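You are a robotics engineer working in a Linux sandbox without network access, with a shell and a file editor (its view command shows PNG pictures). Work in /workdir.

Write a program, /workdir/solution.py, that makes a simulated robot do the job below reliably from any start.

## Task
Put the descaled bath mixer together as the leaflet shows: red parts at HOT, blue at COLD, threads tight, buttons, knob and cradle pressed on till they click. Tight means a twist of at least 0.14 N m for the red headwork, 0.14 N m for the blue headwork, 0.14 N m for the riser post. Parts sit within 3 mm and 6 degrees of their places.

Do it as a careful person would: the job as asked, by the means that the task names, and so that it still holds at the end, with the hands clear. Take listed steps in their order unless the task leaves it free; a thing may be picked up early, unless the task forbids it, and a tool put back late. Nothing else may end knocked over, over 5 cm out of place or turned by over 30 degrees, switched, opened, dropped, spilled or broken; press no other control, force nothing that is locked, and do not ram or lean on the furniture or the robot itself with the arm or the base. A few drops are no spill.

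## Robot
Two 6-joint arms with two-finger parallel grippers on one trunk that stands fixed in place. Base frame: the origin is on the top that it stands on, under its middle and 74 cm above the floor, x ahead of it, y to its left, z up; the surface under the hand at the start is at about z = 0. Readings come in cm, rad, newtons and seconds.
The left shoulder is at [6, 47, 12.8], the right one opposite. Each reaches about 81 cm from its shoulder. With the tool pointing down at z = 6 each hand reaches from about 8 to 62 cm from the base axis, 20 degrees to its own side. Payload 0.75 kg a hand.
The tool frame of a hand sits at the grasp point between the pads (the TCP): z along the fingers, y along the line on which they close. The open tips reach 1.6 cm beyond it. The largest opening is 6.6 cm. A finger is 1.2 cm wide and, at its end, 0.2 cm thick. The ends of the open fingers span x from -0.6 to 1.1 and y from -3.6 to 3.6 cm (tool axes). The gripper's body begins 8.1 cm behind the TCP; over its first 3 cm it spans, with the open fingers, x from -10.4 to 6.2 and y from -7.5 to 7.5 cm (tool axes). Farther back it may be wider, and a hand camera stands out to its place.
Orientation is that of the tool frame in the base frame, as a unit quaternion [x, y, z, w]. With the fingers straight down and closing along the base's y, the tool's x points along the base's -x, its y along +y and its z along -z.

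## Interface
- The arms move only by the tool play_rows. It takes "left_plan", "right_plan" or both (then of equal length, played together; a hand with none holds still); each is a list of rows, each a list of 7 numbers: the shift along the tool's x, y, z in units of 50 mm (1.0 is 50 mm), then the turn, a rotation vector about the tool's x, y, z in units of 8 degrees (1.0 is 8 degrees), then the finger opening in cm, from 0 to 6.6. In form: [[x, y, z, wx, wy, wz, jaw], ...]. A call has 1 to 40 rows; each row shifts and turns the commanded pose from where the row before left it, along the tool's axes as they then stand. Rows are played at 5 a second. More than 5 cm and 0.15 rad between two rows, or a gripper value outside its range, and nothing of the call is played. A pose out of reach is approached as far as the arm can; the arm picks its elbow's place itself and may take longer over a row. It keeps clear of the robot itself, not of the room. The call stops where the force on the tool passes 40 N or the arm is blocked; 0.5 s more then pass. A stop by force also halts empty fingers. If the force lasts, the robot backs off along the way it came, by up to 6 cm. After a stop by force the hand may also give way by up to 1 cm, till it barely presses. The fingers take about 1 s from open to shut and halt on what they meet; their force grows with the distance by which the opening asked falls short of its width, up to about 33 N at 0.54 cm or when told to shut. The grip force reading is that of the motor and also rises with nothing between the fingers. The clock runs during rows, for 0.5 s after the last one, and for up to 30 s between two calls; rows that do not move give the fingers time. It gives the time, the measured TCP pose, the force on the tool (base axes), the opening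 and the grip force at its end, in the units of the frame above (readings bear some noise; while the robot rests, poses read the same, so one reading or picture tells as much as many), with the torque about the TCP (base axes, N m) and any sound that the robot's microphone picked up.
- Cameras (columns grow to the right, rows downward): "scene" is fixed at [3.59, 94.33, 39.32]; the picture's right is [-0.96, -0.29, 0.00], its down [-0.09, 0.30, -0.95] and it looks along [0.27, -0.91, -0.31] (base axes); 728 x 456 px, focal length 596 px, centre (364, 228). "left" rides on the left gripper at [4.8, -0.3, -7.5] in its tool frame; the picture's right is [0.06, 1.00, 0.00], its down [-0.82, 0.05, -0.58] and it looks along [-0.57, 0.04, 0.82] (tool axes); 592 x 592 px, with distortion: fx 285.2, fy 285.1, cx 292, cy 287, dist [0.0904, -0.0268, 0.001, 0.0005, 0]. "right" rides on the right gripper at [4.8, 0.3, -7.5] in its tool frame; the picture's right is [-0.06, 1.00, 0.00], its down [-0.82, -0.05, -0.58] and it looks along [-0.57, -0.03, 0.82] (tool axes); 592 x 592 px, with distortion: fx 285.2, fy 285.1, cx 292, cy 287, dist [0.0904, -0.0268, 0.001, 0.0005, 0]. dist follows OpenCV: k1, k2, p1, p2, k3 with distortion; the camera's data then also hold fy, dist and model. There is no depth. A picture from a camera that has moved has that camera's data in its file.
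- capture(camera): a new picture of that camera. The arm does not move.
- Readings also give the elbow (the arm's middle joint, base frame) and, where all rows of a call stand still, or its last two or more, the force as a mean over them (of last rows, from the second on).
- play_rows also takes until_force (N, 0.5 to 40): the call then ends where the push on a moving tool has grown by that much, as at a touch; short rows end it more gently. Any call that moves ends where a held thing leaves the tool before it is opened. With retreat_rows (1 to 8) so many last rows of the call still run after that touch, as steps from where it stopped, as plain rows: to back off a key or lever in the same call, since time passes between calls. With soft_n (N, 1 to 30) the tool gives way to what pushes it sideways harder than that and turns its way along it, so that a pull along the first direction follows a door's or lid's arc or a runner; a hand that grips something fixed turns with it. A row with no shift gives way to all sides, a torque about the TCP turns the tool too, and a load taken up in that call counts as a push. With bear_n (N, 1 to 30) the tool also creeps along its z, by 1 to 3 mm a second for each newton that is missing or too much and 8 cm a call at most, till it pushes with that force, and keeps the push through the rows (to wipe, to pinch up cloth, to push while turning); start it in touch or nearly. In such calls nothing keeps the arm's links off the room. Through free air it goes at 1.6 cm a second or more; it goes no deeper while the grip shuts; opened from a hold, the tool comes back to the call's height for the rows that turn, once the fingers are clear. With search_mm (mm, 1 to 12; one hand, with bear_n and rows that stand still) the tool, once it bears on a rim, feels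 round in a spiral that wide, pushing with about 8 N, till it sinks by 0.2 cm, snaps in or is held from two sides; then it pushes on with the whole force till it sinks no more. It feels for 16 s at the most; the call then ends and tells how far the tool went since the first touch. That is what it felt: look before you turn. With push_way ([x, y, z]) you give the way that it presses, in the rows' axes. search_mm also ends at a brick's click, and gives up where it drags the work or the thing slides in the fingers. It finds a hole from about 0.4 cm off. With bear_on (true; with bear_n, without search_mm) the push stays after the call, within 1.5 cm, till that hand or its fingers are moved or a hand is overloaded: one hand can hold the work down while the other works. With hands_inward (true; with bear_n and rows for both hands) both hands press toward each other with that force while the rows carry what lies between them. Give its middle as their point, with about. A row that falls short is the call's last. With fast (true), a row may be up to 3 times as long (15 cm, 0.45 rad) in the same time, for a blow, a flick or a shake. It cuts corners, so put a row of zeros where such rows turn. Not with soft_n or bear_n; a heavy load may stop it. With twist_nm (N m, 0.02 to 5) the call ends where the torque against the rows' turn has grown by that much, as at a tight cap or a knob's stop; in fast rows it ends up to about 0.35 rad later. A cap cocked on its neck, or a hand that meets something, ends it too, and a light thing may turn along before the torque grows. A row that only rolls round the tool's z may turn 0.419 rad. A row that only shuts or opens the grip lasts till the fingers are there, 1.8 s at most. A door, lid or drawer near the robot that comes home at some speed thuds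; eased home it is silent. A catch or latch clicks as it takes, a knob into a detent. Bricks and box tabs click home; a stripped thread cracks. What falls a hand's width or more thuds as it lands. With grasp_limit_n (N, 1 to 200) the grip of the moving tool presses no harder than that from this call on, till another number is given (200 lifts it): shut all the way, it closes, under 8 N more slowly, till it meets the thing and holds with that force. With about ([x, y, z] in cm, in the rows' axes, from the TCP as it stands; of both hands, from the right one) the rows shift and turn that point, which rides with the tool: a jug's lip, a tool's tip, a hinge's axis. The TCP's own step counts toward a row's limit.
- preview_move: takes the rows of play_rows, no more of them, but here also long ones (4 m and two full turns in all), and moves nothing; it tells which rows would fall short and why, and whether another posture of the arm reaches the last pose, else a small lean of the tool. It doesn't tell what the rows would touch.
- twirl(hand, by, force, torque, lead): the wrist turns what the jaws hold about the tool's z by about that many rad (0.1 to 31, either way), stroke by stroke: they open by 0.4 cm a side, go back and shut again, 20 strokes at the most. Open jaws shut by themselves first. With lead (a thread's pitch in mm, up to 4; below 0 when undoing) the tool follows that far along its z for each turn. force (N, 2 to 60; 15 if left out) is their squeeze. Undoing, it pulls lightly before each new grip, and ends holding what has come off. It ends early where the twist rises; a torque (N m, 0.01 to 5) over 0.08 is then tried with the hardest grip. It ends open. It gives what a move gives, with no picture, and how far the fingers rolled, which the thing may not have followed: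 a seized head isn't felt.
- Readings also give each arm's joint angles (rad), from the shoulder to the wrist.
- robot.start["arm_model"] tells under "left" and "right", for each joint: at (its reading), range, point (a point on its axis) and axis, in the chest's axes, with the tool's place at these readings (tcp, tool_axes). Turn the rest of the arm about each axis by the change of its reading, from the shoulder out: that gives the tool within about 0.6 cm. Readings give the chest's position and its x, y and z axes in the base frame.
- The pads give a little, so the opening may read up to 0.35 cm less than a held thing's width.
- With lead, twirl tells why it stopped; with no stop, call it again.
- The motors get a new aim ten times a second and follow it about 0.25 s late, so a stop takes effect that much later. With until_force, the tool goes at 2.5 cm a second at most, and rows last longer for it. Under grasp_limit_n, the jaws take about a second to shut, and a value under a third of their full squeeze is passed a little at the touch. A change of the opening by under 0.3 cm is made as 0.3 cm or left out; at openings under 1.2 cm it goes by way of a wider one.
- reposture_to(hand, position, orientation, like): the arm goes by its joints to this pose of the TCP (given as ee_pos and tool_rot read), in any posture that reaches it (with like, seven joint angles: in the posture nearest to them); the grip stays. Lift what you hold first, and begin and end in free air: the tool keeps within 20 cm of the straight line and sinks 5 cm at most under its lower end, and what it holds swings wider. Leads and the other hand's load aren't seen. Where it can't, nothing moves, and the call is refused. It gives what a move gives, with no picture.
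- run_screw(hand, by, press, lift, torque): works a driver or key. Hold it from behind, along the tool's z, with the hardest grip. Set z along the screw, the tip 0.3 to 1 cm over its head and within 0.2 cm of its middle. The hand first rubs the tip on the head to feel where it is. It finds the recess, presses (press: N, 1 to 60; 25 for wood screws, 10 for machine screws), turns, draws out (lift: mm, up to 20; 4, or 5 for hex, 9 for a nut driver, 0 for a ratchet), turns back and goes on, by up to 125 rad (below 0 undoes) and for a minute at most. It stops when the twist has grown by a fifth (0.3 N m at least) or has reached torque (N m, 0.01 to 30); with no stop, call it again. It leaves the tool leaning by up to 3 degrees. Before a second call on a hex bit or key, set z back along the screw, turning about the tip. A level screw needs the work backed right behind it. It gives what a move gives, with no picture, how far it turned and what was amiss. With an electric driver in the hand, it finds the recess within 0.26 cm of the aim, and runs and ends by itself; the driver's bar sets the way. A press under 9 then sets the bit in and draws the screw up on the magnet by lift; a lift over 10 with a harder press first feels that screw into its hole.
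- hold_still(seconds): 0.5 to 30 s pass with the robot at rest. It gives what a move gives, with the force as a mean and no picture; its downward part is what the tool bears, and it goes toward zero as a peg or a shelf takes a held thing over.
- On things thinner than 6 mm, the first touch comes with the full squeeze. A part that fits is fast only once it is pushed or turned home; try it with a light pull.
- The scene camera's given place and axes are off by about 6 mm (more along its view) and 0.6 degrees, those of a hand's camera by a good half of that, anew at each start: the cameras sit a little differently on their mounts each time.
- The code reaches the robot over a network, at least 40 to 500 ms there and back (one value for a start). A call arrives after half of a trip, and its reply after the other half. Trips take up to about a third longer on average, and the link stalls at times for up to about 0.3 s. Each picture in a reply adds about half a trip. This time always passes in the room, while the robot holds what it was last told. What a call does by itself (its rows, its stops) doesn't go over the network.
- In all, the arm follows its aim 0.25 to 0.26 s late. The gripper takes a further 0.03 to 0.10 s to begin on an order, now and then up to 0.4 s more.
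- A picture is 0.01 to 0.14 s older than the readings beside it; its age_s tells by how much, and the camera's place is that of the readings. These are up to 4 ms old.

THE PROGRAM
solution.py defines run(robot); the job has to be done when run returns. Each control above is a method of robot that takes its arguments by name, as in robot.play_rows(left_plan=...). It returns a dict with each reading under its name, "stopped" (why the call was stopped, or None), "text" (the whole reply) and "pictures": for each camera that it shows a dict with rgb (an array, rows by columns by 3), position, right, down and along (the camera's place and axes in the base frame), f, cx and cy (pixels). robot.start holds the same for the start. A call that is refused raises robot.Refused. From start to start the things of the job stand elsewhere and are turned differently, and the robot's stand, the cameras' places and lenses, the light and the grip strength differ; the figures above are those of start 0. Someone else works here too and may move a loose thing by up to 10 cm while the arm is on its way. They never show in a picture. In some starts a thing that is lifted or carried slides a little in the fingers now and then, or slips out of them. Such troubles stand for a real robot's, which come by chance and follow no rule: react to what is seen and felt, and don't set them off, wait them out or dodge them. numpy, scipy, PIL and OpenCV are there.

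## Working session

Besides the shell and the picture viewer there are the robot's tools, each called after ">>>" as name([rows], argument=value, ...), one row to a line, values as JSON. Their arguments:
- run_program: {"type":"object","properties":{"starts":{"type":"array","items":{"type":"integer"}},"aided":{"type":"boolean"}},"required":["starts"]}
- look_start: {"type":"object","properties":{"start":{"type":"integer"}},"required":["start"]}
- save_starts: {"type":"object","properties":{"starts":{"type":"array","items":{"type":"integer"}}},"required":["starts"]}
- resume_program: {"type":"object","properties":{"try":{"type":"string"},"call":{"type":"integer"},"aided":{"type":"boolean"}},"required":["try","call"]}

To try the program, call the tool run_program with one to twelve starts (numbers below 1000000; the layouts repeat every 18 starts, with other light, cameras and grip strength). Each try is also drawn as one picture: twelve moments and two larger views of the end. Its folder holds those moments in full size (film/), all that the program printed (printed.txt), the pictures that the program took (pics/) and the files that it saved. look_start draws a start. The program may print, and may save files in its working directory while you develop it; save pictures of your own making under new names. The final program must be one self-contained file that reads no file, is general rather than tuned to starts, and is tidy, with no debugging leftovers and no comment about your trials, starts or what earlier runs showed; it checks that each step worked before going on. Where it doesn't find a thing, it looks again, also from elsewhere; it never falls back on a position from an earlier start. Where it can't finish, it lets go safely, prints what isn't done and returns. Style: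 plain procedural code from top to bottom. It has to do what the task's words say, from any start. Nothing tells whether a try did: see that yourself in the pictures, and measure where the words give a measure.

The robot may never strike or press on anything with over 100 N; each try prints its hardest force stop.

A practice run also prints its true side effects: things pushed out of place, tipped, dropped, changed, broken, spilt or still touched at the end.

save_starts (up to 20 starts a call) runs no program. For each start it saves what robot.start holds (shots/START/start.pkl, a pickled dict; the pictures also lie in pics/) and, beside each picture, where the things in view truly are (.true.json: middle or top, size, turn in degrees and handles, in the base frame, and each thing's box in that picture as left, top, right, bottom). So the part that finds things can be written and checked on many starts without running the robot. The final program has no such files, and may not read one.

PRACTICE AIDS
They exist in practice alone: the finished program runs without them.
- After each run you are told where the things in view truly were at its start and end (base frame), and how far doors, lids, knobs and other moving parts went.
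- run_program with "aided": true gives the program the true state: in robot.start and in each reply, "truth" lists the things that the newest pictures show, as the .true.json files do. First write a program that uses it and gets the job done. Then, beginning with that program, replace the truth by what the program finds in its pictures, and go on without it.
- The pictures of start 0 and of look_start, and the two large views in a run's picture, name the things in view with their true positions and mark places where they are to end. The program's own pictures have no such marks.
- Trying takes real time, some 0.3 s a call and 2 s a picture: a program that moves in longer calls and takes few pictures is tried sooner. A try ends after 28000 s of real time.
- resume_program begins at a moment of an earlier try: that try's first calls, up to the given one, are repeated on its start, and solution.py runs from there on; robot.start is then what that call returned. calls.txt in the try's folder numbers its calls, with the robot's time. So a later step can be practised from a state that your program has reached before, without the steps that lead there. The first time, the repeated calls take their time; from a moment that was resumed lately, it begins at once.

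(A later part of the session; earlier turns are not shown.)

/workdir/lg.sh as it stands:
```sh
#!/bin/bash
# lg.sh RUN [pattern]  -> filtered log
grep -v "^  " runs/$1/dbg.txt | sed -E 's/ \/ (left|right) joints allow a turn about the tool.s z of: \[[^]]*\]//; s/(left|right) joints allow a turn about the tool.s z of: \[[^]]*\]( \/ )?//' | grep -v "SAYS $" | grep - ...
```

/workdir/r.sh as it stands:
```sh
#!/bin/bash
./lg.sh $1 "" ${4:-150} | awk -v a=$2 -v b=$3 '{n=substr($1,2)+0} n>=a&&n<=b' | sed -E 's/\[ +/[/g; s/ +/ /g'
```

```bash
cd /workdir && cat src/p7_plan.py
```

```text
# ---------------------------------------------------------------- planning
# A grip is the pose of the tool in the frame of the part that it holds.
# A goal is a place on the mixer or a pose on the table.

PAD = vec(0.25, 0, 0.8)
TIP = vec(0.33, 0, 1.6)
BACK_OFF = vec(-1.5, 0, -2.5)

# The ways to hold each part: a point between the pads, the part's axis there, its width, the tool's turns round
# that axis (first, step), the least and the most that the tool may lean to it, and how much less good that hold is.
HOLDS = {
    "piston": [(z * UP, UP, 1.6, (0, 15), (0, 110), 0) for z in (2.5, 2.9)],
    "jumper": [(z * UP, UP, 0.6, (0, 15), (0, 130), 0) for z in (2.0, 2.6)]
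    + [(0.3 * UP, UP, 1.8, (0, 15), (40, 130), 0.5), (vec(-0.1, 0, 1.4), EYE[1], 3.1, (166, 180), (70, 110), 3)],
    "headwork": [(1.5 * UP, UP, 2.8, (0, 30), (0, 110), 0), (1.8 * UP, UP, 2.8, (0, 30), (0, 110), 0),
                 (3.1 * UP, UP, 1.84, (0, 15), (0, 90), 1), (4.4 * UP, UP, 0.8, (0, 15), (0, 110), 2)],
    "shroud": [(1.3 * UP, UP, 4.0, (0, 15), (0, 180), 0)],
    "handle": [(1.5 * UP, UP, 2.2, (45, 90), (0, 20), 0)]
    + [(rot_z(k * np.pi / 2) @ vec(1.9, 0, 1.2), rot_z(k * np.pi / 2)[:, 0], 0.9, (0, 180), (30, 150), 5) for k in range(4)],
    "knob": [(1.4 * UP, UP, 2.1, (0, 15), (0, 180), 0)],
    "button": [(z * UP, UP, 2.1, (0, 15), (0, 180), 0) for z in (0.8, 1.1)],
    "riser": [(z * UP, UP, 1.4, (0, 15), (0, 110), 0) for z in (4.4, 6.0)],
    "cradle": [(1.3 * UP, UP, 1.8, (0, 180), (0, 40), 0), (0.8 * UP, UP, 1.8, (0, 30), (50, 180), 1.5)],
    "handset": [(vec(-0.8, 0, 0), EYE[0], 2.2, (0, 10), (50, 130), 0)]}


def box_points(low, high, step):
    axes = [np.linspace(a, b, int((b - a) / step + 0.99) + 1) for a, b in zip(low, high)]
    return np.stack(np.meshgrid(*axes), -1).reshape(-1, 3)


FINGER = np.vstack([box_points((np.interp(back, (-1.6, 7), (-0.16, -3.2)), np.interp(back, (-1.6, 7), (0, 0.8)), -back),
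                               (np.interp(back, (-1.6, 7), (0.83, 2.9)), np.interp(back, (-1.6, 4.4), (0.15, 2.7)), -back),
                               1.3 + 0.3 * back)
                    for back in (-1.6, -1.2, -0.7, -0.1, 0.7, 1.7, 3, 4.4, 6.5)])
PALM = np.vstack([box_points((-4, -7.5, -11.5), (3, 7.5, -8.1), 3.5), box_points((-11.5, -2.2, -13.5), (-5.5, 2.2, -8.3), 3),
                  box_points((4, -1, -10), (6.2, 1, -7.3), 3), box_points((-3.5, -3.5, -23), (3.5, 3.5, -15), 4)])



def cheapest(options):
    return min(options, key=lambda option: option["cost"], default={"cost": np.inf})


def mixer():
    return next(thing for thing in THINGS if thing["kind"] == "mixer")


def all_but(thing):
    return [other for other in THINGS if other is not thing]


def seat_of(goal, spin=0.0):
    if "pose" in goal:
        return goal["pose"][0], goal["pose"][1] @ rot_z(spin)
    return carry(mixer()["pose"], goal["place"]), levelled(mixer()["pose"][1]) @ rot_z(spin)


def spins_of(kind, goal):
    """The turns about its own axis in which a part may be brought to a goal."""
    count = 24 if goal.get("how") == "screw" else KINDS[kind][1] or 24
    return np.linspace(0, 2 * np.pi, count, endpoint=False)


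@lru_cache
def hand_points(opening):
    """Points on the hand, and the distance that each should keep."""
    points = np.vstack([on_finger(FINGER, -1, opening), on_finger(FINGER, 1, opening), PALM])
    return points, np.interp(-points[:, 2], (-1.6, 0, 8), (0.5, 0.6, 2.0))


def backed_off(pose, distance):
    """A tool pose moved as nearly upward as it can be without a finger coming nearer to what lies between them."""
    return shifted(pose, distance * unit(UP - pose[1][:, 1] * pose[1][2, 1]))


def room(poses, points, margins, tree):
    """For each pose, the least share of its margin that a point keeps from the things and the ground."""
    placed = np.array([carry(pose, points) for pose in poses])
    height = placed[..., 2] - ground_height(placed, 0.2)
    distance = tree.query(placed, distance_upper_bound=np.max(margins))[0]
    return np.minimum((np.minimum(distance, 0.35 + np.minimum(height, 3 * height)) / margins).min(1), 1)


def crowding(poses, opening, tree):
    """The cost of how near the hand comes to things at these poses."""
    share = room(poses, *hand_points(opening), tree).min()
    return 6 * (1 - share) + 20 * max(0, 0.55 - share) if share > 0.3 else np.inf


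def body_room(hand, q):
    """How far the hand keeps from the robot's mast and from the upper link and the foot of its own arm."""
    shoulder, points = ARM[hand]["shoulder"], carry(forward(hand, q), hand_points(5.0)[0])
    rods = np.array([6 * UP, vec(-15, 0, 39), 30 * (rot_z(q[0]) @ rot_y(q[1]))[:, 2]])
    offsets = points[:, None] - np.array([0 * UP, 6 * UP, shoulder])
    shares = np.clip((offsets * rods).sum(-1) / (rods ** 2).sum(-1), 0, 1)
    from_foot = np.maximum(norm((points - shoulder)[:, :2]) - 11.2, points[:, 2] - 8.6)
    return min((norm(offsets - shares[..., None] * rods) - vec(4.2, 2.5, 5)).min(), from_foot.min())


def strain(hand, pose):
    """How awkward a tool pose is for the arm; infinite where it cannot be held."""
    arm, q = ARM[hand], joints_for(hand, pose)
    if q is None:
        return np.inf
    bend = q[2] - np.arctan2(arm["upper"][0], arm["upper"][2])
    spare = np.r_[q - arm["low"], arm["high"] - q, q[4] - 0.25, bend - 0.25].min()
    apart = body_room(hand, q) if spare > 0.06 else 0
    if apart < 0.6:
        return np.inf
    return 0.02 / spare + 3 * max(0, 0.7 - bend) + 2 * max(0, 0.7 - q[4]) + 0.03 * abs(q[[3, 5]]).sum() + max(0, 2.5 - apart)


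def effort(hand, poses):
    """The cost of working at the first of these tool poses by way of the others; what was tried before costs more."""
    position, R = poses[0]
    again = sum(norm(position - at[0]) < 2.5 and np.trace(R.T @ at[1]) > 2.7 for at in JOB["tried"])
    return max(strain(hand, pose) for pose in poses) + 0.8 * angle(R[:, 2], -UP) + 1.5 * again


def grips_of(kind):
    """Yields each grip of a part, with its cost and a key that is the same for grips that differ only by their turn."""
    for number, (point, axis, width, (first, step), (least, most), cost) in enumerate(HOLDS[kind.split()[-1]]):
        leans = [lean for lean in range(-170, 190, 10) if least <= abs(lean) <= most]
        for shallow, lean, turn in product((0, 0.35), leans, range(first, 360, step)):
            R = swing(UP, axis) @ rot_z(np.radians(turn)) @ rot_y(np.radians(lean)) @ DOWN
            yield {"grip": (point - R @ (PAD + shallow * UP), R), "point": point, "axis": axis, "width": width,
                   "key": (number, shallow, lean), "cost": cost + 3 * shallow}


def alike_poses(thing):
    """The thing's pose, with a round one's y axis level; a piston also the other way round."""
    position, R = thing["pose"]
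    if KINDS[thing["kind"]][1] == 0:
        R = rot_z(np.arctan2(R[1, 2], R[0, 2])) @ rot_y(angle(R[:, 2], UP))
    if thing["kind"] == "piston":
        return [(position, R), chain((position, R), (3.2 * UP, rot_y(np.pi)))]
    return [(position, R)]


def pick_options(thing, things):
    """All ways to take a thing where it lies among these things, the best first."""
    tree, options = solid(things), []
    for pose, option in product(alike_poses(thing), grips_of(thing["kind"])):
        at = chain(pose, option["grip"])
        if at[1][2, 2] > -0.6 or abs(at[1][2, 1]) > 0.72:
            continue
        close, hover = [at, backed_off(at, 1.5)], backed_off(at, 5)
        efforts = {hand: effort(hand, [at, hover]) for hand in HANDS if strain(hand, at) < np.inf}
        if not efforts:
            continue
        cost, spare = crowding(close, option["width"] + 1.5, tree), 1.5
        if cost > 2:
            cost, spare = min((cost, spare), (1.5 + crowding(close, option["width"] + 0.9, tree), 0.9))
        if cost < np.inf:
            cost = max(cost, crowding([hover], OPEN, tree)) + option["cost"] + 1.5 * abs(at[1][2, 1])
            options += [dict(option, cost=cost + efforts[hand], hand=hand, at=at, spare=spare) for hand in efforts]
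    return sorted([option for option in options if option["cost"] < np.inf], key=lambda option: option["cost"])


def release_height(goal, spin, grip, width):
    """How far above its seat a part has to be let go, for the fingers to stay over the ground or the mouth of a bore."""
    if goal["how"] not in ("drop", "lay"):
        return 0.0
    points = hand_points(width)[0]
    tips = carry(grip, points[points[:, 2] > -1]) @ seat_of(goal, spin)[1][2]
    return max(goal["mouth"] + 0.4 - tips.min(), 0)


def put_cost(option, goal, spin, tree, limit=np.inf):
    at = chain(seat_of(goal, spin), option["grip"])
    if carry(at, -10 * UP)[2] < 4 or at[1][2, 2] > 0.4 or abs(at[1][2, 1]) > 0.8:
        return np.inf
    release = release_height(goal, spin, option["grip"], option["width"])
    poses = [shifted(at, release * UP), shifted(at, (goal["clear"] + 0.9) * UP)]
    cost = effort(option["hand"], poses) + release if release < max(goal["mouth"] - 0.4, 0.5) else np.inf
    if cost >= limit:
        return np.inf
    return cost + max(crowding(poses, option["width"] + 1.0, tree), crowding([backed_off(at, 3.5)], OPEN, tree))


def direct_plan(thing, goal, options, limit=np.inf):
    """The best of these ways to hold a thing for bringing it to a goal, with the spin that it has there."""
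    tree, spins, known, best = solid(all_but(thing)), spins_of(thing["kind"], goal), set(), {"cost": np.inf}
    for option in options:
        if option["cost"] < limit and (len(spins) <= 6 or (option["hand"], option["key"]) not in known):
            known.add((option["hand"], option["key"]))
            for spin in spins:
                cost = option["cost"] + put_cost(option, goal, spin, tree, limit - option["cost"])
                if cost < limit:
                    best, limit = dict(option, cost=cost, goal=goal, spin=spin), cost
    return best


def free_spots(thing):
    """Level places with room round them, first those that both hands reach."""
    grid = np.mgrid[14:44:2, -40:41:2, 0:1].reshape(3, -1).T * 1.0
    reach = min(norm(thing["shape"]["centres"][:, :2]).max() + 2.5, 11)
    flat = ground_height(grid, reach - 1.5) == ground_height(grid, 1.5 - reach)
    grid[:, 2] = ground_height(grid)
    others = solid(all_but(thing))
    clear = np.min([others.query(grid + z * UP)[0] for z in (1, 4, 7)], 0)
    far = np.max([norm(grid - ARM[hand]["shoulder"]) for hand in HANDS], 0) - 1.5 * np.minimum(clear, 7)
    spots = []
    for k in np.argsort(far):
        if flat[k] and clear[k] > reach and grid[k, 2] < BOARD_TOP and all(norm(grid[k] - spot) > 7 for spot in spots):
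            spots.append(grid[k])
    return spots


def tipping_tilt(shape):
    """The tilt, in degrees, up to which a shape that is let go falls back onto its foot."""
    foot = shape["centres"][shape["centres"][:, 2] < 0.1]
    return np.degrees(np.arctan2(np.ptp(foot[:, 1]) / 2, abs(np.average(shape["centres"][:, 2], weights=shape["areas"]))))


def relay_plan(thing, goal, options):
    """A way to set a thing down so that it can then be brought to its goal, or at least lies more nearly upright."""
    (shape, repeats, rests), best = KINDS[thing["kind"]], {"cost": np.inf}
    ways = [(0, 0)] + [(tilt, 0) for tilt in (15, 30) if repeats == 0 and tilt < 0.75 * tipping_tilt(shape)]
    ways += [(tilt, tilt) for tilt in rests if 70 < tilt < 110][:1] + [(tilt, None) for tilt in (25, 50, 75)]
    for (tilt, rest), spot in product(ways, free_spots(thing)[:6]):
        if best["cost"] < (np.inf if rest is None else 7 + rest / 10):
            break
        for yaw in np.arange(0, 6.2 / (1 if tilt else repeats or 8), np.pi / 4):
            laid, lying = [(spot + resting_origin(shape, R), R) for R in (rot_z(yaw) @ rot_x(np.radians(a or 0)) for a in (tilt, rest))]
            first = direct_plan(thing, {"pose": laid, "how": "lay", "clear": 0.3, "mouth": spot[2] - laid[0][2] - 0.1}, options,
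                                best["cost"] - 1)
            if first["cost"] < best["cost"] - 1:
                there, then = dict(thing, pose=lying), 0 if goal is None else 20
                if goal and rest is not None:
                    then = min(then, direct_plan(thing, goal, pick_options(there, all_but(thing) + [there]))["cost"])
                best = cheapest([best, dict(first, cost=first["cost"] + then + 1)])
    return best


def best_plan(thing, goal, options):
    plan = direct_plan(thing, goal, options) if goal else {"cost": np.inf}
    return cheapest([plan, relay_plan(thing, goal, options)]) if plan["cost"] > 5 and options else plan


def clearing_plan(thing, goal):
    """A way to move a loose neighbour that keeps the hand from a thing."""
    loose = [other for other in all_but(thing) if other["kind"].split()[-1] in HOLDS]
    apart = [cKDTree(points_of(other)).query(points_of(thing))[0].min() for other in loose]
    for other in [loose[k] for k in np.argsort(apart)[:3] if apart[k] < 8]:
        if best_plan(thing, goal, pick_options(thing, all_but(other)))["cost"] < 12:
            plan = best_plan(other, None, pick_options(other, THINGS))
            if plan["cost"] < 8:
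                return dict(plan, thing=other)
    return {"cost": np.inf}


def plan_fetch(things, goal):
    """Which thing to take up next and how, on the way to having one of these at the goal."""
    options = [pick_options(thing, THINGS) for thing in things]
    plan = cheapest(dict(direct_plan(thing, goal, ways), thing=thing) for thing, ways in zip(things, options))
    if plan["cost"] > 5:
        plan = cheapest(dict(best_plan(thing, goal, ways), thing=thing) for thing, ways in zip(things, options))
    if plan["cost"] > 13:
        plan = cheapest([plan] + [clearing_plan(thing, goal) for thing in things])
    return plan


def lifted(hand, q, steps):
    """Joint readings with the hand raised by some steps: from the shoulder, or up and outward where it is near that."""
    pose = forward(hand, q)
    out = (pose[0] - ARM[hand]["shoulder"]) * vec(1, 1, 0)
    moved_out = solve(hand, shifted(pose, steps * 2.5 * (UP + unit(out)))) if norm(out) < 28 else None
    return q - vec(0, 0.08 * steps, 0, 0, 0, 0) if moved_out is None or abs(moved_out - q).max() > 1.2 else moved_out


def travel(hand, pose, jaw=None):
    """Takes the tool to a pose, lifting the arm as far as the way needs."""
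    arm, start, goal = ARM[hand], ARM[hand]["q"], joints_for(hand, pose)
    if goal is None:
        raise Setback("a pose is out of reach")
    points, margins = hand_points(arm["opening"] if jaw is None else jaw)
    if arm["held"]:
        load = carry(inverse(arm["grip"]), arm["held"]["shape"]["centres"][::12])
        points, margins = np.vstack([points, load]), np.r_[margins, np.full(len(load), 0.6)]
    tree, ends, best = solid(all_but(arm["held"])), (tool(hand), pose), {"cost": np.inf}
    for up, down in sorted(product(range(7), range(7)), key=sum):
        corners = [start, lifted(hand, start, up), lifted(hand, goal, down), goal]
        legs = [joint_line(hand, a, b) for a, b in zip(corners, corners[1:])]
        path = np.array([start] + sum(legs, []))
        path = np.vstack([path[1:-1], (path[1:] + path[:-1]) / 2])
        poses = [true_tool(hand, q, arm["play"]) for q in path]
        away = np.array([min(norm(on[0] - end[0]) + 3 * norm(norm(on[1] - end[1])) for end in ends) for on in poses])
        share = room(poses, points, margins + np.minimum(0.3 * away, 1.5)[:, None], tree)[away > 1]
        share = min(share.min(initial=1), min(body_room(hand, q) / min(1 + far, 3) for q, far in zip(path, away)))
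        best = cheapest([best, {"cost": 0.03 * (up + down) + 4 * (1 - share), "legs": legs}])
        if best["cost"] <= 0.03 * (up + down + 1):
            break
    dbg("travel", hand, best["cost"], level=1 if best["cost"] > 1.5 else 2)  #DEV
    follow(hand, sum([leg + leg[-1:] for leg in best["legs"] if abs(leg[-1] - start).max() > 1e-6], []) or [goal], jaw)


def park(hand):
    """Takes a hand to its own side, out of the other's way."""
    pose = vec(22, 46 * np.sign(ARM[hand]["shoulder"][1]), 24), DOWN
    if abs(joints_for(hand, pose) - ARM[hand]["q"]).max() < 0.2:
        return
    if THINGS:
        travel(hand, pose)
    else:
        follow(hand, joint_line(hand, ARM[hand]["q"], joints_for(hand, pose)))


def work_with(hand):
    park(HANDS[1 - HANDS.index(hand)])
```

```bash
cd /workdir && ./r.sh 015_start112 505 545 200 | head -90; echo; ./lg.sh 015_start116 "." 200 | awk -F'[][ ]' '$2>=585 && $2<=603' | head -50; ./lg.sh 015_start116 "." 200 | tail -12
```

```text
[505 1113s] held [-0.05 -0.07 -0.11 0.39 -0.53 0.99] [0.71 1. 1. ]
[505 1113s] mixer [-0.07 -0.1 -0.03 0.01 0.08 0.02] 0.645
[506 1115s] bring 2.26 [0.86 -0.24 0.07] [-4. 4. -2.2]
[507 1117s] bring 1.46 [-0.14 -0.47 3.78] [4.3 -3.1 2. ]
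[508 1119s] bring 0.87 [-0.04 -0.45 9.58] [0. 3.5 18.4]
[509 1120s] bring 2.23 [-0.88 0.91 -2.11] [-2.6 4.1 -2.5]
[510 1120s] held [-0.12 -0.01 -0.07 -0.54 -0.69 -1.5 ] [0.73 1. 1. ]
[510 1120s] mixer [0.1 0.2 -0.19 0.1 -0.01 -0.04] 0.624
[511 1122s] bring 2.18 [-0.87 -1.56 2.46] [2.8 -3.4 0.4]
[512 1124s] bring 2.18 [0.63 -0.07 -1.82] [1.2 -1.6 1.2]
[513 1125s] bring 1.38 [0.89 0.78 0.36] [0.4 0.5 1.8]
[514 1127s] bring 0.82 [0.9 0.36 4.28] [0.6 2.1 13.8]
[515 1128s] bring 1.65 [-0.06 0.58 -3.05] [-2.5 1.7 -2.1]
[516 1128s] held [0.05 0.02 -0.04 0.02 0.21 0.11] [0.74 1. 1. ]
[516 1128s] mixer [0.15 -0.22 0.13 -0.04 -0.01 -0.03] 0.623
[517 1130s] bring 1.60 [0.57 1.25 0.83] [0.9 0.7 -2.4]
[518 1132s] bring 1.60 [0.83 -0.61 2.75] [-3.2 7.5 3.7]
[519 1134s] bring 0.80 [0.92 -0.84 11.1 ] [-2.3 9.8 18.9]
[520 1135s] bring 2.31 [-0.83 -3.15 -0.08] [-2.8 3.6 -1.5]
[521 1135s] held [-0.12 0.04 0.03 -0.25 -0.38 -0.54] [0.67 1. 1. ]
[521 1135s] mixer [-0.4 -0.09 0.18 -0.12 0. 0.05] 0.632
[522 1137s] bring 2.26 [1.3 -1.31 1.47] [3.1 -4.3 -0.1]
[523 1138s] bring 2.26 [0.09 0.67 1.26] [3.4 -3.7 0.9]
[524 1140s] bring 1.46 [-0.26 0.7 3.12] [0.5 3.5 14.1]
[525 1142s] bring 2.17 [-0.45 2.09 -5.81] [-3.3 3.4 -2.1]
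[526 1142s] held [0.18 0.03 -0.06 -0.08 0.64 -0.21] [0.72 1. 1. ]
[526 1142s] mixer [0.54 0.21 -0.08 0.05 -0.06 -0.02] 0.627
[526 1142s] SETBACK the red button does not go onto its seat
[527 1144s] REPLAN 2.49 True
[530 1156s] held [-0.04 0.02 -0.07 -0.08 -0.28 -0.21] [0.66 1. 1. ]
[530 1156s] mixer [-0.57 -0.53 1.13 -0.44 -0.1 -0.08] 0.617
[531 1158s] bring 1.80 [-0.86 -0.15 -2.43] [-5.5 5.5 0. ]
[532 1158s] held [-0.09 -0.03 0.01 0.6 -0.32 1.72] [0.69 1. 1. ]
[532 1158s] mixer [-0.14 0.11 0.24 -0.07 -0.03 -0.06] 0.599
[533 1160s] bring 1.25 [-0.56 -0.25 3.43] [-0.2 -1.3 1.7]
[534 1162s] bring 1.25 [0.26 0.34 -0.01] [-4. 6.5 2.4]
[535 1164s] bring 0.45 [0.3 0.34 7.96] [-8. 9.1 18.4]
[536 1165s] bring 1.65 [0.02 0.09 -3.36] [-2.3 3.6 -1.5]
[537 1165s] held [0.1 -0.02 -0.07 -0.37 0.45 -1.15] [0.73 1. 1. ]
[537 1165s] mixer [-0.31 -0.07 0.11 -0.04 0.02 -0.05] 0.601
[538 1167s] bring 1.60 [0.88 0.73 -0.94] [-1.4 2.6 -3.5]
[539 1168s] bring 1.60 [0.88 0.7 -0.74] [-0.5 -0.4 1. ]
[540 1170s] bring 0.80 [1.21 0.63 4.62] [-5.9 9.5 14.3]
[541 1172s] bring 1.66 [-0.28 0.13 -2.69] [-0.3 1.3 -2.2]
[542 1172s] held [0.21 0.02 -0.1 -0.17 0.86 -0.45] [0.7 1. 1. ]
[542 1172s] mixer [0.43 -0.28 0.13 -0.02 0.01 0.02] 0.594
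[543 1174s] bring 1.61 [-0.46 -1.74 0.85] [-1.8 3.9 0.4]
[544 1175s] bring 1.61 [-0.77 -1.11 0.23] [-0.7 -0.2 3.1]
[545 1177s] bring 0.81 [1.31 0.15 4.25] [-2. 1.5 8.1]

[585 1108s] HEARD snap
[585 1108s] push 22 [-0.38  1.2  -0.98] [ 6.1 -8.2 23.3]
[589 1112s] mixer [-0.33  0.45  0.07  0.06  0.15  0.01] 0.598
[589 1112s] part cradle [-0.12 -0.22  0.51 -0.12  0.34 -0.09] [0.62 1.   1.  ]
[589 1112s] seat? [-0.01 -0.02  0.05] [0.36 0.03]
[589 1112s] DONE 16 None
[589 1112s] PLAN handset 2.82 handset direct right (0, 0, 100) [ 35.62 -25.3    3.24]
[592 1123s] part handset [ 0.26  0.15  0.75  0.09 -0.65  0.28] [0.69 1.   1.  ]
[594 1126s] at part [1.25 0.1  0.36] [-0.3  0.4  2.4]
[595 1127s] opening 2.11
[598 1135s] held [-0.59  0.07 -1.76  2.48  1.96  0.58] [0.58 1.   1.  ]
[598 1135s] mixer [ 0.69  0.61  0.42  0.21 -0.04 -0.18] 0.584
[598 1135s] SETBACK the part has moved in the fingers
[599 1136s] REPLAN inf False
[599 1136s] SETBACK there is no way to set the handset down
[600 1138s] REPLAN inf False
[600 1138s] SETBACK there is no way to set the handset down
[601 1139s] REPLAN inf False
[601 1139s] SETBACK there is no way to set the handset down
[602 1141s] REPLAN inf False
[602 1141s] SETBACK there is no way to set the handset down
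[603 1142s] REPLAN inf False
[603 1142s] SETBACK there is no way to set the handset down
[613 1157s] REPLAN inf False
[613 1157s] SETBACK there is no way to set the handset down
[614 1158s] REPLAN inf False
[614 1158s] SETBACK there is no way to set the handset down
[614 1158s] SETBACK a move was refused: row 1 steps farther than a row can; nothing moved
[614 1158s] SETBACK a move was refused: row 1 steps farther than a row can; nothing moved
[614 1158s] SETBACK a move was refused: row 1 steps farther than a row can; nothing moved
[614 1158s] SETBACK a move was refused: row 1 steps farther than a row can; nothing moved
[614 1158s] SETBACK a move was refused: row 1 steps farther than a row can; nothing moved
[614 1158s] SETBACK a move was refused: row 1 steps farther than a row can; nothing moved
[614 1158s] DONE 16 a move was refused: row 1 steps farther than a row can; nothing moved
[614 1158s] END wall 5326 cpu 119
```

```bash
cd /workdir && cat src/p8_see.py
```

```text
# ---------------------------------------------------------------- keeping track of things

def set_on_ground(thing):
    """Lets a thing that is seen at the ground touch it; tells whether it stands upright there, and makes that exact."""
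    position, R = thing["pose"]
    floor = ground_height(position) * (thing["kind"] not in SLABS)
    if angle(R[:, 2], UP) < 0.1 and abs(position[2] - floor) < 0.25:
        thing["pose"] = np.r_[position[:2], floor], levelled(R)
        return True
    corners = carry(thing["pose"], thing["shape"]["quads"][:, 0])
    least, most = [(corners[:, 2] - ground_height(corners, margin)).min() for margin in (0.3, -0.3)]
    if thing["kind"] not in SLABS and least < 0.35 and most > -0.5:
        thing["pose"] = shifted(thing["pose"], -np.clip(0, least, most) * UP)
    return False


def spread_about(pose, point, spread):
    """The covariance of a pose that shifts and turns by about this much round a point."""
    A = lever(pose[0] - point)
    return A @ np.diag(np.square(spread)) @ A.T


def near(thing, distance):
    """The other things that come this close to one."""
    middle = middle_of(thing)
    return [other for other in all_but(thing) if other["kind"] in KINDS and norm(points_of(other) - middle).min() < distance]


def held_pose(hand):
    return chain(tool(hand), inverse(ARM[hand]["grip"]))


def sight_held(hand, view):
    """Fits the held part to a picture, in the tool's frame, and blanks it out there."""
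    arm = ARM[hand]
    inside = dict(view, clear=clear_pixels(view), camera=camera_mount(hand))
    pose = inverse(arm["grip"])
    seen = settle(dict(arm["held"], pose=pose), [inside], spread_about(pose, PAD, (0.12, 0.03, 0.1, 0.015, 0.06, 0.05)),
                  (0.36, 0.15, 0.08))
    if seen["match"] < 0.52:
        for shift, turn in product(((0, 0, 0), (0, 0, 0.7), (0.6, 0, 0), (-0.6, 0, 0)), (0, -0.3, 0.3)):
            slid = chain((PAD + shift - rot_y(turn) @ PAD, rot_y(turn)), pose)
            spread = spread_about(slid, PAD, (0.25, 0.03, 0.25, 0.03, 0.15, 0.08))
            other = settle(dict(arm["held"], pose=slid), [inside], spread, (0.6, 0.3, 0.15, 0.08))
            seen = dict(other, match=other["match"] - 0.07) if other["match"] - 0.07 > seen["match"] else seen
    dbg("held", gap(seen["pose"], pose) * vec(10, 10, 10, 57, 57, 57), np.array(seen["detail"]))  #DEV
    show(inside, seen, "held")  #DEV
    arm["grip"] = inverse(seen["pose"])
    view["clear"] = inside["clear"] & (draw(inside, seen["shape"], seen["pose"])[0] == 0)


def sight_mixer(view, anew=True):
    """Fits the mixer to a picture; where it is not about where it was, it is looked for."""
    thing = mixer()
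    view, before = behind(view, near(thing, 12)), thing["pose"]
    if len(outline_points(view, thing["shape"], before)[0]) < 40:
        return
    prior = (before[0] * vec(1, 1, 0), levelled(before[1])) if anew else before
    ahead = carry(view["camera"], 12 * UP)
    spread = spread_about(prior, ahead, vec(0.25, 0.25, 0.12, 0.004, 0.004, 0.01) * (1 if anew else 0.4))
    pose, edges = fit(thing["shape"], prior, [view], spread, (0.5, 0.2, 0.08) if anew else (0.25, 0.12, 0.08), shake=0.005)
    if edges < 0.5:
        spread = spread_about(prior, ahead, (1, 1, 0.12, 0.004, 0.004, 0.08))
        wide = fit(thing["shape"], prior, [view], spread, (1.5, 0.8, 0.4, 0.2, 0.08), shake=0.005)
        pose, edges = wide if wide[1] > edges + 0.05 else (pose, edges)
    dbg("mixer", gap(pose, before) * vec(10, 10, 10, 57, 57, 57), edges)  #DEV
    show(view, dict(thing, pose=pose), "mixer")  #DEV
    if edges < (0.33 if thing.pop("just found", False) else 0.42):
        thing["lost"] = True
        raise Setback("the mixer is not where it was")
    thing["pose"] = pose


def sight_part(thing, view, guesses, spread):
    """Fits a loose part to a picture from each of these poses; where none suits, it is looked for."""
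    view = behind(view, near(thing, 6))
    seen = likeliest(settle(dict(thing, pose=pose), [view], spread, (1.6 * spread[0], 0.2, 0.1)) for pose in guesses)
    dbg("part", thing["kind"], gap(seen["pose"], guesses[0]) * vec(10, 10, 10, 57, 57, 57), np.array(seen["detail"]))  #DEV
    show(view, seen, "part")  #DEV
    if max(seen["match"], seen["edges"] - 0.2) < (0.3 if thing.pop("just found", False) else 0.41):
        thing["lost"] = True
        raise Setback(f"the {thing['kind']} is not where it was")
    thing["pose"] = seen["pose"]


def sight_loose(thing, view):
    tilt = 0.01 if set_on_ground(thing) else 0.06
    sight_part(thing, view, [thing["pose"]], [0.3, 0.3, 0.08, tilt, tilt, 0.1])


def look_from(hand, choices):
    """Takes a picture from the first of each list of tool poses that the arm reaches with room to spare."""
    work_with(hand)
    views, tree, held = [], solid(all_but(ARM[hand]["held"])), ARM[hand]["held"]
    for poses in choices:
        for lift, pose in product((0, 4, 8, -3), poses):
            pose = shifted(pose, lift * UP)
            if strain(hand, pose) < np.inf and crowding([pose, shifted(pose, (-9 if held else -3) * UP)], OPEN, tree) < 0.1:
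                travel(hand, pose, None if held else OPEN)
                views.append(look(hand))
                if held:
                    sight_held(hand, views[-1])
                break
    return views


def free_hands():
    """The hands that can look round: the one that holds a part, or else both."""
    return [hand for hand in HANDS if ARM[hand]["held"]] or HANDS


def look_round(spot):
    hand = min(free_hands(), key=lambda hand: norm(spot - ARM[hand]["shoulder"]))
    way = spot - ARM[hand]["shoulder"]
    return look_from(hand, [[camera_at(hand, spot * vec(1, 1, 0) + rot_z(yaw) @ vec(-back, 0, 27), yaw, lean)
                             for back, lean in ((9, 0), (16, 0.25), (23, 0.5), (2, -0.2))]
                            for yaw in np.arctan2(way[1], way[0]) + np.radians((-75, -25, 25, 75))])


def look_all_over():
    """Pictures of the whole table, from other places each time."""
    JOB["searches"] += 1
    shift = rot_z(2.4 * JOB["searches"]) @ vec(4, 0, -2)
    return [view for hand in free_hands() for view in look_from(hand, [[shifted(pose, shift)] for pose in survey_poses(hand)])]


def lined_up(views):
    """The views, with their cameras so placed that they agree on where the mixer is."""
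    cameras = []
    for view in views:
        sight_mixer(view)
        cameras.append(chain(inverse(mixer()["pose"]), view["camera"]))
    return [dict(view, camera=chain(mixer()["pose"], camera)) for view, camera in zip(views, cameras)]


def find_again(thing):
    """Looks for a thing round where it was last known, then all over the table."""
    kind, spot, (position, R) = thing["kind"], middle_of(thing), thing["pose"]
    on_mixer = position[2] > 6 and norm((position - mixer()["pose"][0])[:2]) < 12
    views = lined_up(look_round(spot)) if on_mixer else look_round(spot)
    hidden = [behind(view, near(thing, 6)) for view in views]
    tilt, drops = (0.01, [0]) if kind == "mixer" else (0.25, np.arange(0, min(spot[2], 4), 0.7))
    spins = np.arange(0.2, 2 * np.pi / KINDS[kind][1], 0.2) if on_mixer and KINDS[kind][1] else []
    guesses = [(position - drop * UP, R) for drop in drops] + [(position, R @ rot_z(spin)) for spin in spins]
    seen = likeliest(settle(dict(thing, pose=pose), hidden, [0.6] * 3 + [tilt, tilt, 0.2], (0.7, 0.35, 0.15)) for pose in guesses)
    dbg("AGAIN", kind, len(views), seen["pose"][0] - thing["pose"][0], np.array(seen["detail"]))  #DEV
    THINGS[:] = all_but(thing)
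    reach = (14 if seen["match"] < 0.52 else 3) + norm(points_of(thing) - spot).max()
    if views and not find([kind], views, spot[:2] - reach, spot[:2] + reach, 0.48):
        seen = likeliest([seen, THINGS.pop()])
    if seen["match"] < 0.42 and not find([kind], views + look_all_over(), *TABLE):
        seen = THINGS.pop()
    dbg("FOUND", kind, middle_of(seen), np.degrees(angle(seen["pose"][1][:, 2], UP)), seen["match"])  #DEV
    if seen["match"] >= 0.42 or kind == "mixer":
        for other in [other for other in THINGS if kind == "mixer" and other["pose"][0][2] > 6]:
            other["pose"] = chain(seen["pose"], chain(inverse(thing["pose"]), other["pose"]))
        thing.update({"pose": seen["pose"], "lost": seen["match"] < 0.42, "just found": True})
        set_on_ground(thing)
        THINGS.append(thing)


def survey():
    """Calibrates the arms and finds the things on the table; tells whether the mixer is among them."""
    views = []
    for shift in (vec(0, 0, 0), vec(-3, 2, 2)):
        for hand in HANDS:
            work_with(hand)
            for pose in survey_poses(hand):
                follow(hand, joint_line(hand, ARM[hand]["q"], solve(hand, shifted(pose, shift))), OPEN, rest=0)
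                views.append(look(hand))
        support = calibrate(views)
        dbg("support", support)  #DEV
        for hand in HANDS:
            learn_table_colour(hand, [view for view in views if view["hand"] == hand])
        THINGS.clear()
        if np.median(support) > 30 and not find(SLABS, views, *TABLE):
            break
    if not any(thing["kind"] == "mixer" for thing in THINGS):
        return False
    level_world(views)
    find_leaflet()
    foot = joined(lathe([(10.5, 0, BLACK), (9, 7, BLACK), (5, 8, BLACK), (5, 17, BLACK), (0, 17)], ORIGIN, circle(48), 1))
    THINGS.extend({"kind": "arm", "shape": foot, "pose": (ARM[hand]["shoulder"] * vec(1, 1, 0), EYE)} for hand in HANDS)
    missing = find([step["kind"] for step in STEPS], views, *TABLE)
    dbg("missing", missing)  #DEV
    if missing:
        find(missing, views + look_all_over(), *TABLE)
    for thing in THINGS:
        set_on_ground(thing)
    return True
```

```bash
cd /workdir && ./lg.sh 015_start112 "PLAN|DONE|SETBACK" 170 | head -40 | tail -18; ./r.sh 015_start112 455 505 200 | head -90; ls runs/015_start112/s04[6-9]*
```

```text
[420 982s] PLAN red button 0.304 red button direct left (1, 0, 0) [33.55 11.69 14.49]
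[476 1068s] SETBACK the red button does not go onto its seat
[477 1071s] REPLAN 1.76 True
[526 1142s] SETBACK the red button does not go onto its seat
[527 1144s] REPLAN 2.49 True
[578 1218s] SETBACK the red button does not go onto its seat
[579 1221s] REPLAN 4.13 True
[625 1287s] SETBACK the red button does not go onto its seat
[626 1290s] REPLAN 3.86 True
[671 1352s] SETBACK the red button does not go onto its seat
[672 1354s] REPLAN 4.86 True
[720 1416s] SETBACK the red button does not go onto its seat
[721 1419s] REPLAN 3.98 True
[770 1489s] SETBACK the red button does not go onto its seat
[771 1492s] REPLAN 6.05 True
[774 1507s] SETBACK the part has moved in the fingers
[775 1509s] REPLAN inf False
[775 1509s] SETBACK there is no way to set the red button down
[455 1042s] bring 1.35 [0.06 0.08 -4.05] [-0.2 2.7 -2.4]
[456 1042s] held [0.38 0.01 -0.84 -0.29 0.05 -0.8 ] [0.63 1. 1. ]
[456 1042s] mixer [-0.16 0.03 -0.02 0. 0.03 -0.03] 0.597
[457 1044s] bring 1.30 [0.59 -0.38 3.45] [2.6 -5.6 0.6]
[458 1045s] bring 1.30 [-0.67 0.88 3.52] [-0.7 0.4 6.1]
[459 1048s] bring 0.50 [0.71 -2.36 6.21] [4.1 -4.6 16.7]
[460 1049s] bring 1.52 [0.14 -0.28 -4.3 ] [-2.9 6.4 -1.4]
[461 1049s] held [0.17 -0.07 -0.76 0.41 0.19 1.23] [0.72 1. 1. ]
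[461 1049s] mixer [0.18 -0.24 0.1 -0.02 -0.04 -0.02] 0.617
[462 1051s] bring 1.47 [0.19 -0.82 1.31] [4.2 -6.3 1.2]
[463 1052s] bring 1.47 [0.13 -0.17 0.83] [0.3 -1. 3.1]
[464 1054s] bring 0.67 [1.47 -0.65 3.68] [4.3 -6.1 15.5]
[465 1056s] bring 1.44 [0.04 0.04 -4.32] [-0.7 3.1 -3.3]
[466 1056s] held [0.23 -0.05 -0.65 0.05 -0.01 0.11] [0.7 1. 1. ]
[466 1056s] mixer [0.14 0.33 -0.09 0.03 -0.01 0.04] 0.611
[467 1058s] bring 1.39 [1.49 -0.73 -2.72] [9.3 -12.6 -2.9]
[468 1059s] bring 1.39 [1.05 -0.34 -2.31] [12. -16.9 -5.1]
[469 1060s] bring 0.59 [0.99 0.01 5.54] [8.1 -9.3 7.1]
[470 1062s] bring 1.54 [-3.41 4.5 2.31] [-1.8 4.3 -1.6]
[471 1062s] held [-0.47 -0.06 -0.53 0.08 -2.34 0.24] [0.62 1. 1. ]
[471 1062s] mixer [-0.67 0.93 -0. 0.05 -0.06 0.36] 0.626
[472 1064s] bring 1.49 [-0.48 -0.06 4.37] [-2.6 6.3 -2.5]
[473 1065s] bring 1.49 [-0.09 -0.86 0.45] [-3.4 5.5 -1.9]
[474 1067s] bring 0.69 [2.48 -0.22 3.28] [4.7 -5.4 13.5]
[475 1068s] bring 1.42 [0.95 -0.84 -1.52] [-2.2 3. -0.6]
[476 1068s] held [0.39 -0.08 -0.37 0.36 2.86 0.8 ] [0.69 1. 1. ]
[476 1068s] mixer [0.21 -0.23 -0.02 -0.05 0.02 0.04] 0.621
[476 1068s] SETBACK the red button does not go onto its seat
[477 1071s] REPLAN 1.76 True
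[479 1078s] held [0.07 -0.05 -0.26 0.21 -0.29 0.48] [0.65 0.98 1. ]
[479 1078s] mixer [0.32 0.93 -0.77 0.26 -0.15 0.1 ] 0.619
[480 1081s] bring 1.80 [1.21 1.34 -0.03] [0.4 -0.6 2. ]
[481 1081s] held [0.04 -0.07 -0.19 0.26 -0.22 0.61] [0.69 1. 1. ]
[481 1081s] mixer [-0.17 0.11 -0.52 0.29 0.16 -0.01] 0.628
[482 1083s] bring 1.25 [1.4 1.4 2.67] [0.9 6.6 10.4]
[483 1084s] bring 1.25 [1.33 1.5 2.26] [-2.1 8.3 8.1]
[484 1086s] bring 0.45 [1.05 1.25 9.6 ] [0.3 11.4 20.3]
[485 1088s] bring 1.81 [-1.08 -0.28 -6.4 ] [-2.9 8.1 -1.1]
[486 1088s] held [-0.11 -0.02 -0.42 -0.28 -0.4 -0.83] [0.7 1. 1. ]
[486 1088s] mixer [-0.33 0.22 -0.18 0.07 0.08 0.01] 0.604
[487 1090s] bring 1.76 [0.17 1.72 -4.15] [1.9 3.7 -4.5]
[488 1091s] bring 1.76 [-1.82 -3.16 5.91] [0.2 -1.3 -0.7]
[489 1093s] bring 0.96 [-1.33 -4.03 10.75] [-3. 2.7 19.4]
[490 1095s] bring 2.44 [-0.95 -0.81 -2.1 ] [-3.6 4.1 -2.2]
[491 1095s] held [-0. -0.04 -0.25 0.11 -0.36 0.32] [0.69 1. 1. ]
[491 1095s] mixer [-0.05 -0.09 0.22 -0.16 -0.04 0.05] 0.638
[492 1097s] bring 2.39 [1.04 -0.51 1.29] [3.7 -4.3 0. ]
[493 1098s] bring 2.39 [-0.44 0.63 -1.45] [0.7 0.3 0.2]
[494 1100s] bring 1.59 [-0.04 0.49 1.82] [1.6 2.7 13.7]
[495 1101s] bring 2.17 [-1.09 0.25 0.02] [0.7 0.2 -2.4]
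[496 1101s] held [0.07 -0.09 -0.19 0.69 -0.05 2. ] [0.72 1. 1. ]
[496 1101s] mixer [0.34 0.18 -0.3 0.16 0.04 -0.01] 0.638
[497 1103s] bring 2.12 [0.4 -0.16 -0.99] [-3.3 2.9 -1.5]
[498 1105s] bring 1.32 [0.62 -0.97 6.06] [-0.1 5.2 12. ]
[499 1106s] bring 2.32 [-0.04 -0.52 -1.3 ] [-2.8 3. -1.6]
[500 1106s] held [0.29 -0.05 -0.2 -0.25 0.96 -0.82] [0.72 1. 1. ]
[500 1106s] mixer [0.02 0.07 -0.03 0.03 -0.09 -0.02] 0.636
[501 1108s] bring 2.27 [0.57 -0.25 2.71] [3.6 -3.7 1.3]
[502 1110s] bring 2.27 [-0.45 0.15 -0.23] [0.7 0.2 2.2]
[503 1111s] bring 1.47 [-0.59 -0.56 4.38] [-1.3 2.6 13.6]
[504 1113s] bring 2.31 [-0.29 1.16 -0.44] [0.3 0.6 -1.7]
[505 1113s] held [-0.05 -0.07 -0.11 0.39 -0.53 0.99] [0.71 1. 1. ]
[505 1113s] mixer [-0.07 -0.1 -0.03 0.01 0.08 0.02] 0.645
runs/015_start112/s0461_held.jpg
runs/015_start112/s0461_mixer.jpg
runs/015_start112/s0466_held.jpg
runs/015_start112/s0466_mixer.jpg
runs/015_start112/s0471_held.jpg
runs/015_start112/s0471_mixer.jpg
runs/015_start112/s0476_held.jpg
runs/015_start112/s0476_mixer.jpg
runs/015_start112/s0479_held.jpg
runs/015_start112/s0479_mixer.jpg
runs/015_start112/s0481_held.jpg
runs/015_start112/s0481_mixer.jpg
runs/015_start112/s0486_held.jpg
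runs/015_start112/s0486_mixer.jpg
runs/015_start112/s0491_held.jpg
runs/015_start112/s0491_mixer.jpg
runs/015_start112/s0496_held.jpg
runs/015_start112/s0496_mixer.jpg
```

```bash
cd /workdir && ./lg.sh 015_start112 "PLAN|DONE|SETBACK" 170 | head -23 | tail -6;  ./r.sh 015_start112 395 440 200 | head -90; cd runs/015_start112; ls s04[0-3]* im04[0-3]*
```

```text
[348 832s] PLAN handle 0.792 handle direct right (0, 0, 0) [ 30.8 -16.9   1.8]
[370 876s] DONE 9 None
[370 876s] PLAN knob 0.0837 knob direct left (0, 0, 0) [26.49 22.2   1.9 ]
[391 919s] DONE 10 None
[391 919s] PLAN red button 0.484 red button direct left (1, 0, 0) [16.15 24.26  1.17]
[420 982s] PLAN red button 0.304 red button direct left (1, 0, 0) [33.55 11.69 14.49]
[395 933s] at part [-0.23 -0.52 0.06] [-1.2 -0.8 1.1]
[396 935s] opening 1.98
[399 943s] held [0.36 0.17 0.55 -0.95 0.83 -0.08] [0.73 0.9 1. ]
[399 943s] mixer [-0.8 1.07 0.2 0.77 0.17 0.31] 0.58
[400 946s] bring 1.80 [-0.12 0.57 2.49] [4.2 -4.5 0.9]
[401 946s] held [-0.07 0.08 0.28 -0.32 0.04 1.26] [0.72 0.99 1. ]
[401 946s] mixer [0.01 -0.1 -0.03 0.05 0.03 -0.07] 0.564
[402 948s] bring 1.25 [-0.78 0.16 -2.55] [0.1 -1.2 1.2]
[403 949s] bring 1.25 [-0.32 0.58 -1.28] [-2.6 3.4 -1.4]
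[404 951s] bring 0.45 [1.01 -0.55 3.85] [1.7 -2.1 2.8]
[405 953s] bring -0.30 [2.74 -1.95 5.67] [0.1 2.4 13.7]
[406 955s] push 12 [-0. -0.01 -0.08] [0.3 0.1 11.8]
[407 957s] push 18 [-0.11 -0.02 -0.16] [0.1 -1.2 16.4]
[408 959s] push 24 [-0.22 0.27 -0.76] [4. -5. 24.9]
[412 964s] mixer [0.2 0.1 0.63 -0.13 -0.06 -0.01] 0.601
[412 964s] part red button [0.8 -0.71 3.35 -5.24 -4.77 -0.05] [0.65 1. 1. ]
[412 964s] seat? [0.09 0.06 0.33] [7.13 -0. ]
[420 982s] mixer [-0.7 -0.34 -0.38 0.18 0.09 -0.01] 0.607
[420 982s] mixer [0.48 -0.68 0.34 -0.26 -0.11 0.06] 0.607
[420 982s] mixer [0.2 1.05 -0.69 0.26 0.14 0.04] 0.623
[420 982s] mixer [0.56 0.17 -0.21 -0.14 -0.1 0.08] 0.599
[420 982s] AGAIN red button 4 [0.12 -0.16 -0.17] [0.52 1. 4. ]
[420 982s] FOUND red button [33.55 11.69 14.49] 15.1 0.522
[420 982s] seat? [0.27 0.11 0.25] [15.11 -0. ]
[420 982s] PLAN red button 0.304 red button direct left (1, 0, 0) [33.55 11.69 14.49]
[422 993s] part red button [-1.57 -0.67 0.79 -0.11 3.13 -1.97] [0.67 1. 1. ]
[424 997s] at part [0.99 -0.06 0.96] [-0.3 -1.1 1.4]
[425 999s] opening 2
[428 1004s] held [-0.64 0.21 -1.71 -1.24 -8.99 -2.21] [0.62 1. 1. ]
[428 1004s] mixer [-1.13 -0.71 1.14 -0.07 -0.01 -0.15] 0.625
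[429 1006s] bring 1.80 [-0.44 -0.02 -0.37] [-2.6 4.4 -1.5]
[430 1006s] held [0.56 0.05 -1.52 0.07 -0.6 0.33] [0.53 1. 1. ]
[430 1006s] mixer [0.22 0.19 -0.04 0. -0. -0.01] 0.623
[431 1008s] bring 1.25 [0.54 0.26 0.51] [0.4 -0.3 1.4]
[432 1010s] bring 0.45 [-0.38 -2.13 1.77] [2.3 -3.6 3.5]
[433 1012s] bring -0.30 [-0.33 -2.45 7.4 ] [0.1 -1.2 14.4]
[434 1014s] bring 0.84 [-0.12 -0.26 -1.71] [-3.4 5.1 -2.4]
[435 1014s] held [0.44 0.05 -1.06 -0.68 -0.25 -1.54] [0.56 1. 1. ]
[435 1014s] mixer [-0.37 -0.02 0.04 -0.05 0.05 -0. ] 0.599
[436 1016s] bring 0.79 [-0.32 -2.21 1.27] [3.8 -6.5 -0.5]
[437 1017s] bring 0.79 [-0.34 -2.2 1.26] [6.3 -10.8 -0.4]
[438 1019s] bring -0.01 [-0. -1.75 5.61] [4.2 -9.6 16.7]
[439 1020s] bring 0.95 [-0.08 0.03 -4.15] [1.3 -0.9 -4.7]
[440 1020s] held [0.3 0.08 -0.91 -0.43 -0.34 -0.73] [0.55 1. 1. ]
[440 1020s] mixer [0.08 0.05 -0.02 0. -0.02 0.02] 0.61
im0401_l.png
im0412_l.png
im0414_l.png
im0416_l.png
im0418_l.png
im0420_l.png
im0422_l.png
im0428_l.png
im0430_l.png
im0435_l.png
s0401_held.jpg
s0401_mixer.jpg
s0412_mixer.jpg
s0412_part.jpg
s0420_mixer.jpg
s0422_part.jpg
s0428_held.jpg
s0428_mixer.jpg
s0430_held.jpg
s0430_mixer.jpg
s0435_held.jpg
s0435_mixer.jpg
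```

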